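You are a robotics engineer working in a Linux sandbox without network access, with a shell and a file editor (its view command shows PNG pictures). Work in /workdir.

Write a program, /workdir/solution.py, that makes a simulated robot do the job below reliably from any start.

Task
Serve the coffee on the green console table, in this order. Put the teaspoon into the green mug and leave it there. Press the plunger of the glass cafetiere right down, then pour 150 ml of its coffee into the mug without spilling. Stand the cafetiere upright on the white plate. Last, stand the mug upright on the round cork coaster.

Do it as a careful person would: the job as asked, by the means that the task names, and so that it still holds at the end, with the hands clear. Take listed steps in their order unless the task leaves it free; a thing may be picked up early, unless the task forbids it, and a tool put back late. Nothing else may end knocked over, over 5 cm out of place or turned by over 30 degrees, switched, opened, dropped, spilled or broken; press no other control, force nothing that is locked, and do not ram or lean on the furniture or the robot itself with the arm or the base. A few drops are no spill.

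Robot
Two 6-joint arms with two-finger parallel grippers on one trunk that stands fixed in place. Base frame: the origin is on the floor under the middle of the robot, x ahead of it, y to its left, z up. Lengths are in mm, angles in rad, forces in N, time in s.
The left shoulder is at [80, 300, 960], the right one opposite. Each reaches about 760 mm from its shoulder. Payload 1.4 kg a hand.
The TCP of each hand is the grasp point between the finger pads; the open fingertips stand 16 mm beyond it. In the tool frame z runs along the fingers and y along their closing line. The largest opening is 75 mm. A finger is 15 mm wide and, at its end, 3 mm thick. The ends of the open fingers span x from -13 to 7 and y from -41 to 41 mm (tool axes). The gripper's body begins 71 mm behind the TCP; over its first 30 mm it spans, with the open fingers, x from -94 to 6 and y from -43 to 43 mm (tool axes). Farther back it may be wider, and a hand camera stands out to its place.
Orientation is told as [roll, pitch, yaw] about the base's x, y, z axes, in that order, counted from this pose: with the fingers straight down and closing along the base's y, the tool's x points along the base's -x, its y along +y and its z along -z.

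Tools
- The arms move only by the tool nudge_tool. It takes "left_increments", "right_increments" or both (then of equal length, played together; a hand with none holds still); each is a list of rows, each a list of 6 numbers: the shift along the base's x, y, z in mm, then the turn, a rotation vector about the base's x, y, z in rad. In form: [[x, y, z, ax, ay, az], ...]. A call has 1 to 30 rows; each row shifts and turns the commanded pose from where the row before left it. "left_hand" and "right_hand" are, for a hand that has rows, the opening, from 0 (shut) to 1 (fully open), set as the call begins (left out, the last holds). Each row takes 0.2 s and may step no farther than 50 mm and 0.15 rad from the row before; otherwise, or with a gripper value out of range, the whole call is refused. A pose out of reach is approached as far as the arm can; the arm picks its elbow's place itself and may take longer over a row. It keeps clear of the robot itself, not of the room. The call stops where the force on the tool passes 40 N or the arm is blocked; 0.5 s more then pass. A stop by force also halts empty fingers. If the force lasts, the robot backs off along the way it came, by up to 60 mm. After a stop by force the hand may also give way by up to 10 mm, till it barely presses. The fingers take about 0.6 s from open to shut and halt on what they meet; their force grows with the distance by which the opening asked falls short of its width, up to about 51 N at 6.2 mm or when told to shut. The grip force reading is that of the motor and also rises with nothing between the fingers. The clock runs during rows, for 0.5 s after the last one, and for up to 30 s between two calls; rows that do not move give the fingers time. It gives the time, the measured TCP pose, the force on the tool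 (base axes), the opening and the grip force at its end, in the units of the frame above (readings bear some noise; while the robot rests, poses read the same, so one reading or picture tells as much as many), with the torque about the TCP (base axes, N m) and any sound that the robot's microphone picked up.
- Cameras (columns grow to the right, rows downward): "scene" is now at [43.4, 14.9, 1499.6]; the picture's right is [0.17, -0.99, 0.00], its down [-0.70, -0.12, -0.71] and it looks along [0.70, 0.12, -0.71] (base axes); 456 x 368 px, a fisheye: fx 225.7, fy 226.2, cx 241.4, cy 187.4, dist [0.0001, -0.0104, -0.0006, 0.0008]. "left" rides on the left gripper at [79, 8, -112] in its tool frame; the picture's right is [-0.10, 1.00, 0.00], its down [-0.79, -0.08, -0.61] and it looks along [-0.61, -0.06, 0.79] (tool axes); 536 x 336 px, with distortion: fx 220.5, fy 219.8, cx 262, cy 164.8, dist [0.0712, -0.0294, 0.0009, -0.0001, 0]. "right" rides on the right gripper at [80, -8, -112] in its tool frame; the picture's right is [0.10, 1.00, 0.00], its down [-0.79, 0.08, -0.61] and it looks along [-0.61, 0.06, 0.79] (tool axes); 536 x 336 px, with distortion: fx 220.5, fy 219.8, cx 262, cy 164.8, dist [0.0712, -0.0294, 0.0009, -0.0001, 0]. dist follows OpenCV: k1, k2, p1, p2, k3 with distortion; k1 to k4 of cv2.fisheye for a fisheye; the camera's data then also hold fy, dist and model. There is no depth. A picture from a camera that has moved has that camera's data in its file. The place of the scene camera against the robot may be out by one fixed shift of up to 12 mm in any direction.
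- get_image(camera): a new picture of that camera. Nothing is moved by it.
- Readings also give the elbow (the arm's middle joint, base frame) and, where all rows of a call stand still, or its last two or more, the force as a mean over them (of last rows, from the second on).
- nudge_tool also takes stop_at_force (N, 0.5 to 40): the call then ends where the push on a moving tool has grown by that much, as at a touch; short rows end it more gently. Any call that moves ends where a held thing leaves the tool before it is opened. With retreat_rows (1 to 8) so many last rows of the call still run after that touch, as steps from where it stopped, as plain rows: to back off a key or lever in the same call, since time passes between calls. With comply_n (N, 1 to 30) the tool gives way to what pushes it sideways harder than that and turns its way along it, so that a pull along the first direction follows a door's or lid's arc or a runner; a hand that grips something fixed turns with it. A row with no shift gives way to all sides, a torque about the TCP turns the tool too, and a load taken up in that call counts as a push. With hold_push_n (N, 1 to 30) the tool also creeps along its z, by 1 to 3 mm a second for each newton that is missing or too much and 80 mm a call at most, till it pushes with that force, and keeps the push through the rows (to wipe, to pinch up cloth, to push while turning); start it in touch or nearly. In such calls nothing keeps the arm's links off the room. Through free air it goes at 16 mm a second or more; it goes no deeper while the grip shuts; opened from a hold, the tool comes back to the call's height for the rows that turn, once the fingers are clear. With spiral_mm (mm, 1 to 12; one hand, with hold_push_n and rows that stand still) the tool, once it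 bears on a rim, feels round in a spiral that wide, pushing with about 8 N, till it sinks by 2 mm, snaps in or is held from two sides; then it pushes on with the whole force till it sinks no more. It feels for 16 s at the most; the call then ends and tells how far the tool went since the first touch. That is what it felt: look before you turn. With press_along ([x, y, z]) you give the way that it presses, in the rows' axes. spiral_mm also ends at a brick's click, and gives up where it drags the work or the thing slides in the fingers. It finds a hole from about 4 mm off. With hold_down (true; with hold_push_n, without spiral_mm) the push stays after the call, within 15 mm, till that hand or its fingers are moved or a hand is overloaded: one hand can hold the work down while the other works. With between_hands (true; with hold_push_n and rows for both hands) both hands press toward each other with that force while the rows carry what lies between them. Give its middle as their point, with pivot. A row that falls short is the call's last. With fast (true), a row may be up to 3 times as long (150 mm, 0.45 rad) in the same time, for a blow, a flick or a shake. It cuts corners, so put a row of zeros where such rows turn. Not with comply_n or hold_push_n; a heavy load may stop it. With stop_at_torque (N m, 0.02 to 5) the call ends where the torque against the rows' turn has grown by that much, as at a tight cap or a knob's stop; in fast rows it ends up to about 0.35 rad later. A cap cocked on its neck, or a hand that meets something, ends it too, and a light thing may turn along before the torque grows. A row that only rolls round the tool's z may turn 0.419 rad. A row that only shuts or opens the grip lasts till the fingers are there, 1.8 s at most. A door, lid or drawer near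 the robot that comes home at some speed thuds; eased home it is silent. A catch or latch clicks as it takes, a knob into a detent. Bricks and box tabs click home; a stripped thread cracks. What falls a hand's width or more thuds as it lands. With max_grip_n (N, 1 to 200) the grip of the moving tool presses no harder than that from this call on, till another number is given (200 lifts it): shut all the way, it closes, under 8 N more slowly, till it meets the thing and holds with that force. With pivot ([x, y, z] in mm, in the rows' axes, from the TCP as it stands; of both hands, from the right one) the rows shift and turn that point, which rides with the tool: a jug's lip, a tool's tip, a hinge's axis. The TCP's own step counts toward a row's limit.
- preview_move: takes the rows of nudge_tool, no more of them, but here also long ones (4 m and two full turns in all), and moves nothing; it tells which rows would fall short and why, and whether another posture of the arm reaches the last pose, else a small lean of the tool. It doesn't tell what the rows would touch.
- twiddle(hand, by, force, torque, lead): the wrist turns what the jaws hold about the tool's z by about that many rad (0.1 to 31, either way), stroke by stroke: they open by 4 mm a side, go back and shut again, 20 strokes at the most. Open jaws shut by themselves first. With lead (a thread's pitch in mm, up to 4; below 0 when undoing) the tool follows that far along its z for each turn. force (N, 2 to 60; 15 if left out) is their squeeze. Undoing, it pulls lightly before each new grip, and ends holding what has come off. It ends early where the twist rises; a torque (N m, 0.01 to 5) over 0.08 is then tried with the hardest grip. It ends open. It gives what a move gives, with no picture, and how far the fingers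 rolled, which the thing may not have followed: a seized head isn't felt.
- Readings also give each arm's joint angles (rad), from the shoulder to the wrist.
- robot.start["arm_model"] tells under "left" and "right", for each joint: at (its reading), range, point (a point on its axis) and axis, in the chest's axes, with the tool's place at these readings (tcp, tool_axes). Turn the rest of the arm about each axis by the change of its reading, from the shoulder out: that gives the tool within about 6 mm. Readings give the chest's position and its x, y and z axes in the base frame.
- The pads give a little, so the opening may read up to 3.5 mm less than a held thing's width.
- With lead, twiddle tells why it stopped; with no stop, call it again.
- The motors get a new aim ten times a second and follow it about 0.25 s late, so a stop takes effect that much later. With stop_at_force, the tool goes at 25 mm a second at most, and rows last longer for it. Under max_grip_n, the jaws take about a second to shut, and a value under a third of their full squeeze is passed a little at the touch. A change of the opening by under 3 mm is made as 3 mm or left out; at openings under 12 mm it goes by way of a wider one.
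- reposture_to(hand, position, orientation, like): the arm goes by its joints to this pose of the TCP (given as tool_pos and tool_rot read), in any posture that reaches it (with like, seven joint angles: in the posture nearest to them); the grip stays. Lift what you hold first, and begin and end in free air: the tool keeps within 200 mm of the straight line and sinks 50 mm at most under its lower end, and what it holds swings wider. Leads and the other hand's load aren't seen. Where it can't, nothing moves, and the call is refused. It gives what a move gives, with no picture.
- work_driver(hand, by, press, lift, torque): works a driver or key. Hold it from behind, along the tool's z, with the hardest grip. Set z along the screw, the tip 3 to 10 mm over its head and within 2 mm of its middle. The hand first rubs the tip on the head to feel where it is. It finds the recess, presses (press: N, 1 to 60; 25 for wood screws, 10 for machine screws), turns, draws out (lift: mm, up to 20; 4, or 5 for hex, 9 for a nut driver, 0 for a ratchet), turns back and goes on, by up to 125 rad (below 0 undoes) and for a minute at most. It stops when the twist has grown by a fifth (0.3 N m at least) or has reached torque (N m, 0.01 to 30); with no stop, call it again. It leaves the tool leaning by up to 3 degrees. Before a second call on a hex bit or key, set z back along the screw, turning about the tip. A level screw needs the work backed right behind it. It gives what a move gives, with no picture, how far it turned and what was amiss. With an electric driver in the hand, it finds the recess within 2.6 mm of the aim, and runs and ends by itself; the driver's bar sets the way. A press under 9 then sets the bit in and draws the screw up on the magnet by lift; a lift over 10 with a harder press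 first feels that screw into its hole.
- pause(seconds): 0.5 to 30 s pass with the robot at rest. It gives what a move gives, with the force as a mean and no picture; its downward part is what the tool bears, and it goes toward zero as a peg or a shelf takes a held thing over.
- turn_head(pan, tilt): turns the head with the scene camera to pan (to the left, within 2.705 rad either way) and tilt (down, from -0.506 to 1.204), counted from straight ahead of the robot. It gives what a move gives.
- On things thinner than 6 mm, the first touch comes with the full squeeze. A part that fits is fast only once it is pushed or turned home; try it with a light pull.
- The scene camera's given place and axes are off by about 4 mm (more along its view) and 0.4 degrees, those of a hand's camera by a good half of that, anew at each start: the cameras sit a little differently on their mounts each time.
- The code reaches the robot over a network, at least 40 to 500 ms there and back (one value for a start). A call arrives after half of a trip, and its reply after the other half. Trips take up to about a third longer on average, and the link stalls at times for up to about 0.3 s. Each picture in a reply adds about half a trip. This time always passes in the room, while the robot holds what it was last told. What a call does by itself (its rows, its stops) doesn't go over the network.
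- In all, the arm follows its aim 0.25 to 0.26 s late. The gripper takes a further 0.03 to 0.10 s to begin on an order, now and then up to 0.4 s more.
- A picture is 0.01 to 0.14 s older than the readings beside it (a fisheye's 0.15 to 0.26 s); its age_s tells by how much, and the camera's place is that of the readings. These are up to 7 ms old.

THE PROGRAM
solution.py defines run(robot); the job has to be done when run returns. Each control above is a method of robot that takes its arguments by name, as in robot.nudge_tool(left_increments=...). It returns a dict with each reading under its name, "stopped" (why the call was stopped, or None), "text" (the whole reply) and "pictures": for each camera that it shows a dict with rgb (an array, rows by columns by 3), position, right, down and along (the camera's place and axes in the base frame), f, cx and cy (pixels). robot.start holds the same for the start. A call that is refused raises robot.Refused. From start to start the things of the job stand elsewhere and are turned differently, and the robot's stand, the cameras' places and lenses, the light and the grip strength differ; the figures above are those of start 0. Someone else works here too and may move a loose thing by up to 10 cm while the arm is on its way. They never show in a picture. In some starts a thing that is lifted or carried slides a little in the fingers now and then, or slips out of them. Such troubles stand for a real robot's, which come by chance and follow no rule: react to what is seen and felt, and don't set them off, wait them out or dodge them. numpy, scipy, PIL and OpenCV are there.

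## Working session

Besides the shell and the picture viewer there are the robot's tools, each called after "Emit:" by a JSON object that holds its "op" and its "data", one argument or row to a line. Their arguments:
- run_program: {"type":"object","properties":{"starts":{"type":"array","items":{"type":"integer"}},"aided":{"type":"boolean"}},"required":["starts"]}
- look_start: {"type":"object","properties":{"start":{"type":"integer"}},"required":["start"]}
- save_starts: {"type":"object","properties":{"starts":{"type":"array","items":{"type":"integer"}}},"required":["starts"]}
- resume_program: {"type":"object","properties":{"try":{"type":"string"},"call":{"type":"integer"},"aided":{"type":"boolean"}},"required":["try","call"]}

Start 0 reads:
time: 0.0
left_tool_pos: [302.3, 299.1, 891.9]
left_tool_rot: [-0.003, 0.012, -0.009]
left_force: [1.3, 0.7, 0.6]
left_torque: [-0.02, 0.0, -0.05]
left_finger_gap: 75.0
left_gripper_force: 0.0
left_joint angles: [0.003, 0.129, 0.0, 2.047, 0.977, 1.567, -0.005]
left_elbow: [114.2, 300.0, 1221.8]
right_tool_pos: [292.5, -378.4, 884.4]
right_tool_rot: [-0.007, -0.001, 0.011]
right_force: [0.3, 0.4, -0.3]
right_torque: [0.0, 0.04, 0.02]
right_finger_gap: 75.0
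right_gripper_force: 0.0
right_joint angles: [-0.271, 0.127, 0.0, 2.079, 0.932, 1.576, -0.281]
right_elbow: [111.8, -313.9, 1221.9]
chest position: [-0.0, -0.0, 960.0]
chest axes: [[1.0, 0.0, 0.0], [0.0, 1.0, 0.0], [0.0, 0.0, 1.0]]
head pan, tilt: [0.166, 0.785]
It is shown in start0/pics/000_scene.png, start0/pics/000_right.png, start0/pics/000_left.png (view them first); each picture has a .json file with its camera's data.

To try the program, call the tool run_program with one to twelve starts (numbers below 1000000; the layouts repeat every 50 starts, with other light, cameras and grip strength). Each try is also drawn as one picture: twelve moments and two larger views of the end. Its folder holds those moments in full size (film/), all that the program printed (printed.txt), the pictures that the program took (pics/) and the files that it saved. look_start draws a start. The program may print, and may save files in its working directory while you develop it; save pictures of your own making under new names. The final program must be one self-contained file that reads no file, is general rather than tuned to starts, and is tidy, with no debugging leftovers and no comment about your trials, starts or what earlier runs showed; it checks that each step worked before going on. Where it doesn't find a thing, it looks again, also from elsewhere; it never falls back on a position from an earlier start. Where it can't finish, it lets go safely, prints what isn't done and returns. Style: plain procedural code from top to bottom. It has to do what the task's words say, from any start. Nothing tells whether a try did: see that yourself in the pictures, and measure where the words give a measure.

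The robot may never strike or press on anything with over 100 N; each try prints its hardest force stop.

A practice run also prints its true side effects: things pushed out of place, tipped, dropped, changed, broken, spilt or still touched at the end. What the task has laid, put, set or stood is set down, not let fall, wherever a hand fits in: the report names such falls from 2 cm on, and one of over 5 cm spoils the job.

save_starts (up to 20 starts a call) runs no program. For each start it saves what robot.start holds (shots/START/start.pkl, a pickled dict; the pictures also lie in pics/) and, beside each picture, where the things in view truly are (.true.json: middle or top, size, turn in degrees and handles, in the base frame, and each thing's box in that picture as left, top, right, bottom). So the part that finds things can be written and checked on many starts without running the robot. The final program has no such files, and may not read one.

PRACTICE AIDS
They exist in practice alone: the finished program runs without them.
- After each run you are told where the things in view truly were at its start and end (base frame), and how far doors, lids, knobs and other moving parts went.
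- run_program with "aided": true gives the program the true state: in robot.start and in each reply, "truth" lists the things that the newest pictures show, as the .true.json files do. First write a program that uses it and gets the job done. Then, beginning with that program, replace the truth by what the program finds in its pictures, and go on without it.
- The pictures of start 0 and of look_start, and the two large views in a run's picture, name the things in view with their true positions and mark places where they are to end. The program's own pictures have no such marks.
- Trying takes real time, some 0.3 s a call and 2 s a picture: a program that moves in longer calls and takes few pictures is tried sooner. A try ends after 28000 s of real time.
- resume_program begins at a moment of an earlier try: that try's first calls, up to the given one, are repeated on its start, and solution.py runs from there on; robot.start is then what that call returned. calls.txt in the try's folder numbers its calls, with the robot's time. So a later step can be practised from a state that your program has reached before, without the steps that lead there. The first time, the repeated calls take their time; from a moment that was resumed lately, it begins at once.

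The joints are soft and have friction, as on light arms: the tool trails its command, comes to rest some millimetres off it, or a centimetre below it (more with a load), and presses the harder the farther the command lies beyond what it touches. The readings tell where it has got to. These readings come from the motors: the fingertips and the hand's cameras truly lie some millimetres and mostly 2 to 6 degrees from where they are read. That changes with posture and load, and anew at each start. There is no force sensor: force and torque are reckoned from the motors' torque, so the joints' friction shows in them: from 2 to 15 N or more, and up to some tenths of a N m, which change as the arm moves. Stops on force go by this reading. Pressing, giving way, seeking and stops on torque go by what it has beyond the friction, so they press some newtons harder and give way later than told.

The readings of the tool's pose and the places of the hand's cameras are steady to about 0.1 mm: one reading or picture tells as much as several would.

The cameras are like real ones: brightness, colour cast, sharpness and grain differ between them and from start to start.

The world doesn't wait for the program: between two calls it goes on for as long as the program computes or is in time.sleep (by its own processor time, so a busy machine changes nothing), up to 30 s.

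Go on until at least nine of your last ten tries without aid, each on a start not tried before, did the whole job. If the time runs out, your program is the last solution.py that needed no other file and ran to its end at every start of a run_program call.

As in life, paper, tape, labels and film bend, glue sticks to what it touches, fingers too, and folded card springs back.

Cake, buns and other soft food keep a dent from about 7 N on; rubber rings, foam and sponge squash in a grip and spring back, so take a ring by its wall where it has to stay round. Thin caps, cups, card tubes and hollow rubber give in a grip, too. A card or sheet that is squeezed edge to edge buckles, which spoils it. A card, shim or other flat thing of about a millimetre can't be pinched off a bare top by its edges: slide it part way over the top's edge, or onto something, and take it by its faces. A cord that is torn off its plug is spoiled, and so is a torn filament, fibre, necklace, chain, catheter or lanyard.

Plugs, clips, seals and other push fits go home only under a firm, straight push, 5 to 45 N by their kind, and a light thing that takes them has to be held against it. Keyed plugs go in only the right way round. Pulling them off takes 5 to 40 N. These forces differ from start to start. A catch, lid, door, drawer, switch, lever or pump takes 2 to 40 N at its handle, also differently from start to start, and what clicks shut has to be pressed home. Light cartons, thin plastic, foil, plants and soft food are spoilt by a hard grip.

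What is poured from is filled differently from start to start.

```bash
cd /workdir; ls -laR . | head -50; cat start0/pics/*.json; nproc; free -g; python3 -c "import cv2, scipy, numpy; print(cv2.__version__, scipy.__version__, numpy.__version__)"; python3 --version; pip list 2>/dev/null
```

```text
.:
total 16
drwxr-xr-x  4 agent agent 4096 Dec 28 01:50 .
drwxr-xr-x 22 root  root  4096 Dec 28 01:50 ..
drwxr-xr-x  2 agent agent 4096 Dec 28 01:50 pics
drwxr-xr-x  3 agent agent 4096 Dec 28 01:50 start0

./pics:
total 8
drwxr-xr-x 2 agent agent 4096 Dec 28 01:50 .
drwxr-xr-x 4 agent agent 4096 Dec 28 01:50 ..

./start0:
total 12
drwxr-xr-x 3 agent agent 4096 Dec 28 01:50 .
drwxr-xr-x 4 agent agent 4096 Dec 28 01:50 ..
drwxr-xr-x 2 agent agent 4096 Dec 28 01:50 pics

./start0/pics:
total 784
drwxr-xr-x 2 agent agent   4096 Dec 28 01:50 .
drwxr-xr-x 3 agent agent   4096 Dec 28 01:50 ..
-rw-r--r-- 1 agent agent    276 Jan  1  1970 000_left.json
-rw-r--r-- 1 agent agent 260312 Jan  1  1970 000_left.png
-rw-r--r-- 1 agent agent    276 Jan  1  1970 000_right.json
-rw-r--r-- 1 agent agent 266353 Jan  1  1970 000_right.png
-rw-r--r-- 1 agent agent    271 Jan  1  1970 000_scene.json
-rw-r--r-- 1 agent agent 249773 Jan  1  1970 000_scene.png
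{"position": [224.7, 308.0, 1004.9], "right": [0.1057, 0.9944, -0.0037], "down": [0.7943, -0.0822, 0.602], "along": [0.5983, -0.0666, -0.7985], "f": 220.5, "cx": 262.0, "cy": 164.8, "fy": 219.8, "dist": [0.0712, -0.0294, 0.0009, -0.0001, 0], "model": "radial", "age_s": 0.036}{"position": [213.1, -386.5, 996.8], "right": [-0.1077, 0.9942, -0.0066], "down": [0.7849, 0.0891, 0.6133], "along": [0.6103, 0.0609, -0.7898], "f": 220.5, "cx": 262.0, "cy": 164.8, "fy": 219.8, "dist": [0.0712, -0.0294, 0.0009, -0.0001, 0], "model": "radial", "age_s": 0.041}{"position": [43.4, 14.9, 1499.6], "right": [0.1652, -0.9863, 0.0], "down": [-0.6977, -0.1169, -0.7068], "along": [0.6971, 0.1167, -0.7074], "f": 225.7, "cx": 241.4, "cy": 187.4, "fy": 226.2, "dist": [0.0001, -0.0104, -0.0006, 0.0008], "model": "fisheye", "age_s": 0.251}2
               total        used        free      shared  buff/cache   available
Mem:               3           0           3           0           0           3
Swap:              0           0           0
4.12.0 1.16.1 2.3.5
Python 3.13.15
```

View /workdir/start0/pics/000_scene.png

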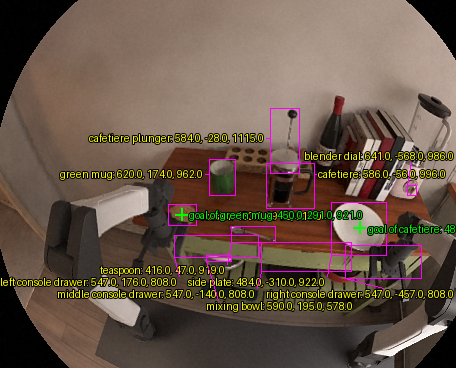

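View /workdir/start0/pics/000_right.png

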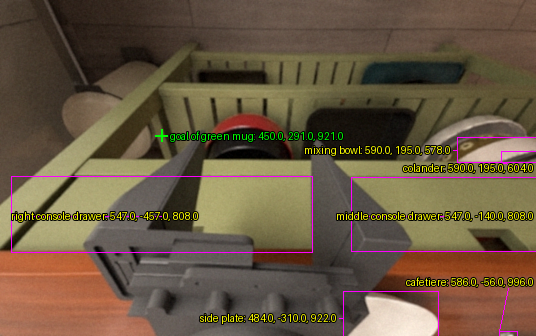

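View /workdir/start0/pics/000_left.png

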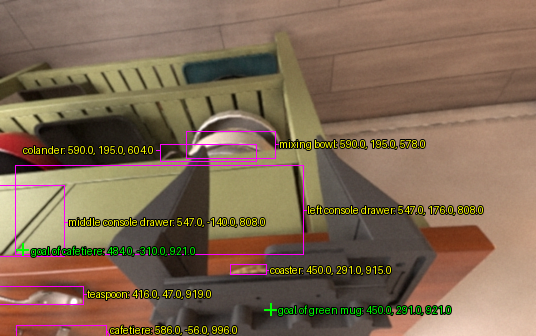

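Emit:
{"op": "save_starts", "data": {
  "starts": [0,1,2,3,4,5,6,7,8,9,10,11,12,13,14,15,16,17,18,19]
}}

```text
shots/0: start.pkl, pics/000_scene.true.json, pics/000_right.true.json, pics/000_left.true.json
shots/1: start.pkl, pics/000_scene.true.json, pics/000_right.true.json, pics/000_left.true.json
shots/2: start.pkl, pics/000_scene.true.json, pics/000_right.true.json, pics/000_left.true.json
shots/3: start.pkl, pics/000_scene.true.json, pics/000_right.true.json, pics/000_left.true.json
shots/4: start.pkl, pics/000_scene.true.json, pics/000_right.true.json, pics/000_left.true.json
shots/5: start.pkl, pics/000_scene.true.json, pics/000_right.true.json, pics/000_left.true.json
shots/6: start.pkl, pics/000_scene.true.json, pics/000_right.true.json, pics/000_left.true.json
shots/7: start.pkl, pics/000_scene.true.json, pics/000_right.true.json, pics/000_left.true.json
shots/8: start.pkl, pics/000_scene.true.json, pics/000_right.true.json, pics/000_left.true.json
shots/9: start.pkl, pics/000_scene.true.json, pics/000_right.true.json, pics/000_left.true.json
shots/10: start.pkl, pics/000_scene.true.json, pics/000_right.true.json, pics/000_left.true.json
shots/11: start.pkl, pics/000_scene.true.json, pics/000_right.true.json, pics/000_left.true.json
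shots/12: start.pkl, pics/000_scene.true.json, pics/000_right.true.json, pics/000_left.true.json
shots/13: start.pkl, pics/000_scene.true.json, pics/000_right.true.json, pics/000_left.true.json
shots/14: start.pkl, pics/000_scene.true.json, pics/000_right.true.json, pics/000_left.true.json
shots/15: start.pkl, pics/000_scene.true.json, pics/000_right.true.json, pics/000_left.true.json
shots/16: start.pkl, pics/000_scene.true.json, pics/000_right.true.json, pics/000_left.true.json
shots/17: start.pkl, pics/000_scene.true.json, pics/000_right.true.json, pics/000_left.true.json
shots/18: start.pkl, pics/000_scene.true.json, pics/000_right.true.json, pics/000_left.true.json
shots/19: start.pkl, pics/000_scene.true.json, pics/000_right.true.json, pics/000_left.true.json
```

Emit:
{"op": "look_start", "data": {
  "start": 1
}}

```text
time: 0.0
left_tool_pos: [307.0, 300.3, 884.8]
left_tool_rot: [0.005, -0.006, -0.007]
left_force: [-0.5, 0.2, -0.3]
left_torque: [0.0, -0.04, -0.01]
left_finger_gap: 75.1
left_gripper_force: 0.0
left_joint angles: [0.002, 0.138, 0.0, 2.063, 0.934, 1.576, -0.005]
left_elbow: [115.8, 300.0, 1221.0]
right_tool_pos: [300.8, -245.7, 884.4]
right_tool_rot: [-0.004, -0.007, 0.002]
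right_force: [-0.2, -0.1, 0.0]
right_torque: [-0.02, 0.01, 0.02]
right_finger_gap: 75.1
right_gripper_force: 0.0
right_joint angles: [0.192, 0.133, 0.0, 2.07, 0.93, 1.576, 0.19]
right_elbow: [114.0, -290.0, 1222.2]
chest position: [-0.1, -0.1, 959.9]
chest axes: [[1.0, 0.0, 0.0], [0.0, 1.0, 0.0], [0.0, 0.0, 1.0]]
head pan, tilt: [-0.36, 0.803]
pictures: runs/002_start1/pics/000_scene.png, runs/002_start1/pics/000_right.png, runs/002_start1/pics/000_left.png
```

Emit:
{"op": "save_starts", "data": {
  "starts": [20,21,22,23,24,25,26,27,28,29,30,31,32,33,34,35,36,37,38,39]
}}

```text
shots/20: start.pkl, pics/000_scene.true.json, pics/000_right.true.json, pics/000_left.true.json
shots/21: start.pkl, pics/000_scene.true.json, pics/000_right.true.json, pics/000_left.true.json
shots/22: start.pkl, pics/000_scene.true.json, pics/000_right.true.json, pics/000_left.true.json
shots/23: start.pkl, pics/000_scene.true.json, pics/000_right.true.json, pics/000_left.true.json
shots/24: start.pkl, pics/000_scene.true.json, pics/000_right.true.json, pics/000_left.true.json
shots/25: start.pkl, pics/000_scene.true.json, pics/000_right.true.json, pics/000_left.true.json
shots/26: start.pkl, pics/000_scene.true.json, pics/000_right.true.json, pics/000_left.true.json
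shots/27: start.pkl, pics/000_scene.true.json, pics/000_right.true.json, pics/000_left.true.json
shots/28: start.pkl, pics/000_scene.true.json, pics/000_right.true.json, pics/000_left.true.json
shots/29: start.pkl, pics/000_scene.true.json, pics/000_right.true.json, pics/000_left.true.json
shots/30: start.pkl, pics/000_scene.true.json, pics/000_right.true.json, pics/000_left.true.json
shots/31: start.pkl, pics/000_scene.true.json, pics/000_right.true.json, pics/000_left.true.json
shots/32: start.pkl, pics/000_scene.true.json, pics/000_right.true.json, pics/000_left.true.json
shots/33: start.pkl, pics/000_scene.true.json, pics/000_right.true.json, pics/000_left.true.json
shots/34: start.pkl, pics/000_scene.true.json, pics/000_right.true.json, pics/000_left.true.json
shots/35: start.pkl, pics/000_scene.true.json, pics/000_right.true.json, pics/000_left.true.json
shots/36: start.pkl, pics/000_scene.true.json, pics/000_right.true.json, pics/000_left.true.json
shots/37: start.pkl, pics/000_scene.true.json, pics/000_right.true.json, pics/000_left.true.json
shots/38: start.pkl, pics/000_scene.true.json, pics/000_right.true.json, pics/000_left.true.json
shots/39: start.pkl, pics/000_scene.true.json, pics/000_right.true.json, pics/000_left.true.json
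```

```bash
cd /workdir; ls -R shots/0; python3 -c "
import json
for c in ['scene']:
    d=json.load(open('shots/0/pics/000_%s.true.json'%c))
    for x in (d if isinstance(d,list) else d.items()): print(x)
import pickle
s=pickle.load(open('shots/0/start.pkl','rb'))
for k,v in s.items():
    if k=='pictures':
        for c,p in v.items():
            print(c,{a:(b.shape if a=='rgb' else b) for a,b in p.items()})
    else: print(k,':',v)
"
```

```text
shots/0:
pics
start.pkl

shots/0/pics:
000_left.json
000_left.png
000_left.true.json
000_right.json
000_right.png
000_right.true.json
000_scene.json
000_scene.png
000_scene.true.json
('time_s', 0.0)
('things', [{'name': 'teaspoon', 'centre': [416.0, 47.0, 919.0], 'size': [140.0, 29.0, 14.0], 'yaw': 84.0, 'tilt': 0, 'foot_top_z': [912.0, 926.0], 'handles': [[414.0, 28.0, 919.0]], 'box': [231, 226, 275, 242]}, {'name': 'green mug', 'centre': [620.0, 174.0, 962.0], 'size': [127.0, 86.0, 100.0], 'yaw': -12.0, 'tilt': 0, 'foot_top_z': [912.0, 1012.0], 'handles': [[674.0, 163.0, 972.0]], 'box': [209, 159, 235, 195]}, {'name': 'cafetiere plunger', 'centre': [584.0, -28.0, 1115.0], 'handles': [[584.0, -28.0, 1239.0]], 'moves': 'slides', 'axis': [0.0, 0.0, -1.0], 'now': 0.2, 'shut_open': [0.0, 118.0], 'box': [270, 108, 299, 173]}, {'name': 'cafetiere', 'centre': [586.0, -56.0, 996.0], 'size': [149.0, 92.0, 167.0], 'yaw': -86.0, 'tilt': 0, 'foot_top_z': [912.0, 1079.0], 'handles': [[591.0, -122.0, 1000.0]], 'box': [266, 163, 314, 208]}, {'name': 'side plate', 'centre': [484.0, -310.0, 922.0], 'size': [200.0, 197.0, 20.0], 'yaw': -84.0, 'tilt': 0, 'foot_top_z': [912.0, 932.0], 'box': [331, 202, 386, 255]}, {'name': 'coaster', 'centre': [450.0, 291.0, 915.0], 'size': [100.0, 100.0, 6.0], 'yaw': -129.0, 'tilt': 0, 'foot_top_z': [912.0,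 918.0], 'box': [168, 204, 196, 225]}, {'name': 'right console drawer', 'centre': [547.0, -457.0, 808.0], 'handles': [[415.0, -457.0, 851.0]], 'moves': 'slides', 'axis': [-1.0, 0.0, 0.0], 'now': 0.0, 'shut_open': [0.0, 270.0], 'box': [345, 245, 421, 278]}, {'name': 'left console drawer', 'centre': [547.0, 176.0, 808.0], 'handles': [[415.0, 197.0, 851.0]], 'moves': 'slides', 'axis': [-1.0, 0.0, 0.0], 'now': 0.0, 'shut_open': [0.0, 270.0], 'box': [174, 235, 258, 257]}, {'name': 'middle console drawer', 'centre': [547.0, -140.0, 808.0], 'handles': [[415.0, -140.0, 851.0]], 'moves': 'slides', 'axis': [-1.0, 0.0, 0.0], 'now': 0.0, 'shut_open': [0.0, 270.0], 'box': [261, 242, 351, 271]}, {'name': 'blender dial', 'centre': [641.0, -568.0, 986.0], 'handles': [[641.0, -568.0, 986.0]], 'moves': 'turns', 'axis': [1.0, 0.0, 0.0], 'pivot': [654.0, -568.0, 986.0], 'now': 0.0, 'shut_open': [0.0, 90.0], 'box': [407, 185, 416, 195]}, {'name': 'colander', 'centre': [590.0, 195.0, 604.0], 'size': [345.0, 265.0, 159.0], 'yaw': -145.0, 'tilt': 0, 'foot_top_z': [525.0, 684.0]}, {'name': 'mixing bowl', 'centre': [590.0, 195.0, 578.0], 'size': [260.0, 253.0, 116.0], 'yaw': -180.0, 'tilt': 0, 'foot_top_z': [520.0, 636.0], 'box': [206, 255, 231, 261]}])
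stopped : None
text : time: 0.0
left_tool_pos: [302.3, 299.1, 891.9]
left_tool_rot: [-0.003, 0.012, -0.009]
left_force: [1.3, 0.7, 0.6]
left_torque: [-0.02, 0.0, -0.05]
left_finger_gap: 75.0
left_gripper_force: 0.0
left_joint angles: [0.003, 0.129, 0.0, 2.047, 0.977, 1.567, -0.005]
left_elbow: [114.2, 300.0, 1221.8]
right_tool_pos: [292.5, -378.4, 884.4]
right_tool_rot: [-0.007, -0.001, 0.011]
right_force: [0.3, 0.4, -0.3]
right_torque: [0.0, 0.04, 0.02]
right_finger_gap: 75.0
right_gripper_force: 0.0
right_joint angles: [-0.271, 0.127, 0.0, 2.079, 0.932, 1.576, -0.281]
right_elbow: [111.8, -313.9, 1221.9]
chest position: [-0.0, -0.0, 960.0]
chest axes: [[1.0, 0.0, 0.0], [0.0, 1.0, 0.0], [0.0, 0.0, 1.0]]
head pan, tilt: [0.166, 0.785]
time : 0.0
left_tool_pos : [302.3, 299.1, 891.9]
left_tool_rot : [-0.003, 0.012, -0.009]
left_force : [1.3, 0.7, 0.6]
left_torque : [-0.02, 0.0, -0.05]
left_finger_gap : 75.0
left_gripper_force : 0.0
left_joint angles : [0.003, 0.129, 0.0, 2.047, 0.977, 1.567, -0.005]
left_elbow : [114.2, 300.0, 1221.8]
right_tool_pos : [292.5, -378.4, 884.4]
right_tool_rot : [-0.007, -0.001, 0.011]
right_force : [0.3, 0.4, -0.3]
right_torque : [0.0, 0.04, 0.02]
right_finger_gap : 75.0
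right_gripper_force : 0.0
right_joint angles : [-0.271, 0.127, 0.0, 2.079, 0.932, 1.576, -0.281]
right_elbow : [111.8, -313.9, 1221.9]
chest position : [-0.0, -0.0, 960.0]
chest axes : [[1.0, 0.0, 0.0], [0.0, 1.0, 0.0], [0.0, 0.0, 1.0]]
head pan, tilt : [0.166, 0.785]
scene {'position': array([  43.4,   14.9, 1499.6]), 'right': array([ 0.1652, -0.9863,  0.    ]), 'down': array([-0.6977, -0.1169, -0.7068]), 'along': array([ 0.6971,  0.1167, -0.7074]), 'f': 225.7, 'cx': 241.4, 'cy': 187.4, 'fy': 226.2, 'dist': array([ 0.0001, -0.0104, -0.0006,  0.0008]), 'model': 'fisheye', 'age_s': 0.251, 'rgb': (368, 456, 3)}
right {'position': array([ 213.1, -386.5,  996.8]), 'right': array([-0.1077,  0.9942, -0.0066]), 'down': array([0.7849, 0.0891, 0.6133]), 'along': array([ 0.6103,  0.0609, -0.7898]), 'f': 220.5, 'cx': 262.0, 'cy': 164.8, 'fy': 219.8, 'dist': array([ 0.0712, -0.0294,  0.0009, -0.0001,  0.    ]), 'model': 'radial', 'age_s': 0.041, 'rgb': (336, 536, 3)}
left {'position': array([ 224.7,  308. , 1004.9]), 'right': array([ 0.1057,  0.9944, -0.0037]), 'down': array([ 0.7943, -0.0822,  0.602 ]), 'along': array([ 0.5983, -0.0666, -0.7985]), 'f': 220.5, 'cx': 262.0, 'cy': 164.8, 'fy': 219.8, 'dist': array([ 0.0712, -0.0294,  0.0009, -0.0001,  0.    ]), 'model': 'radial', 'age_s': 0.036, 'rgb': (336, 536, 3)}
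arm_model : {'left': {'at': [0.00279, 0.12881, 0.0, 2.04814, 0.97756, 1.56783, -0.00541], 'range': [[-2.58309, 3.01942], [-1.53589, 2.05949], [0.0, 0.0], [0.03491, 3.05433], [-1.53589, 1.53589], [0.03491, 3.10669], [-2.05949, 2.05949]], 'point': [[60.0, 300.0, -40.9], [80.0, 299.9, 0.0], [80.0, 299.9, 0.0], [113.9, 299.8, 261.8], [349.5, 299.2, 171.5], [388.0, 299.1, 97.0], [348.0, 299.1, 62.3]], 'axis': [[0.0, 0.0, -1.0], [0.0028, 1.0, 0.0], [0.0, 0.0, 0.0], [0.0028, 1.0, 0.0], [0.0028, 1.0, 0.0], [0.9999, -0.0028, -0.0129], [0.0129, 0.0029, 0.9999]], 'slides': [False, False, False, False, False, False, False], 'tcp': [302.4, 299.1, -68.2], 'tool_axes': [[-0.9999, 0.0081, 0.0129], [0.0081, 1.0, -0.003], [-0.0129, -0.0029, -0.9999]]}, 'right': {'at': [-0.27088, 0.12758, 0.0, 2.07851, 0.93148, 1.57656, -0.2817], 'range': [[-2.58309, 3.01942], [-1.53589, 2.05949], [0.0, 0.0], [0.03491, 3.05433], [-1.53589, 1.53589], [0.03491, 3.10669], [-2.05949, 2.05949]], 'point': [[60.0, -300.0, -40.9], [79.3, -305.3, 0.0], [79.3, -305.3, 0.0], [111.7, -314.3, 261.9], [336.0, -376.6, 164.7], [374.3, -387.3, 90.9], [336.3, -377.0, 55.4]], 'axis': [[0.0, 0.0, 1.0], [0.2676, 0.9635, 0.0], [0.0, 0.0, 0.0], [0.2676, 0.9635, 0.0], [0.2676, 0.9635, 0.0], [-0.9635, 0.2676, -0.0039], [0.0023, -0.0066, -1.0]], 'slides': [False, False, False, False, False, False, False], 'tcp': [292.6, -378.3, -75.6], 'tool_axes': [[-0.9999, -0.0107, -0.0022], [-0.0107, 0.9999, -0.0067], [0.0023, -0.0066, -1.0]]}}
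```

View /workdir/runs/002_start1/pics/000_scene.png

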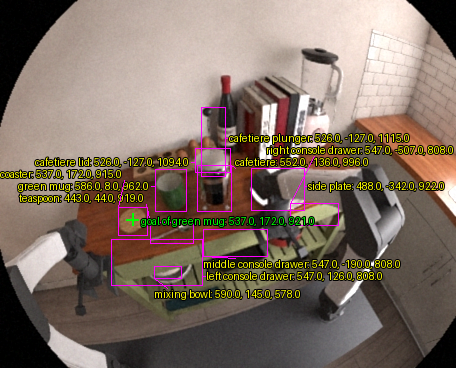

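Emit:
{"op": "save_starts", "data": {
  "starts": [40,41,42,43,44,45,46,47,48,49]
}}

```text
shots/40: start.pkl, pics/000_scene.true.json, pics/000_right.true.json, pics/000_left.true.json
shots/41: start.pkl, pics/000_scene.true.json, pics/000_right.true.json, pics/000_left.true.json
shots/42: start.pkl, pics/000_scene.true.json, pics/000_right.true.json, pics/000_left.true.json
shots/43: start.pkl, pics/000_scene.true.json, pics/000_right.true.json, pics/000_left.true.json
shots/44: start.pkl, pics/000_scene.true.json, pics/000_right.true.json, pics/000_left.true.json
shots/45: start.pkl, pics/000_scene.true.json, pics/000_right.true.json, pics/000_left.true.json
shots/46: start.pkl, pics/000_scene.true.json, pics/000_right.true.json, pics/000_left.true.json
shots/47: start.pkl, pics/000_scene.true.json, pics/000_right.true.json, pics/000_left.true.json
shots/48: start.pkl, pics/000_scene.true.json, pics/000_right.true.json, pics/000_left.true.json
shots/49: start.pkl, pics/000_scene.true.json, pics/000_right.true.json, pics/000_left.true.json
```

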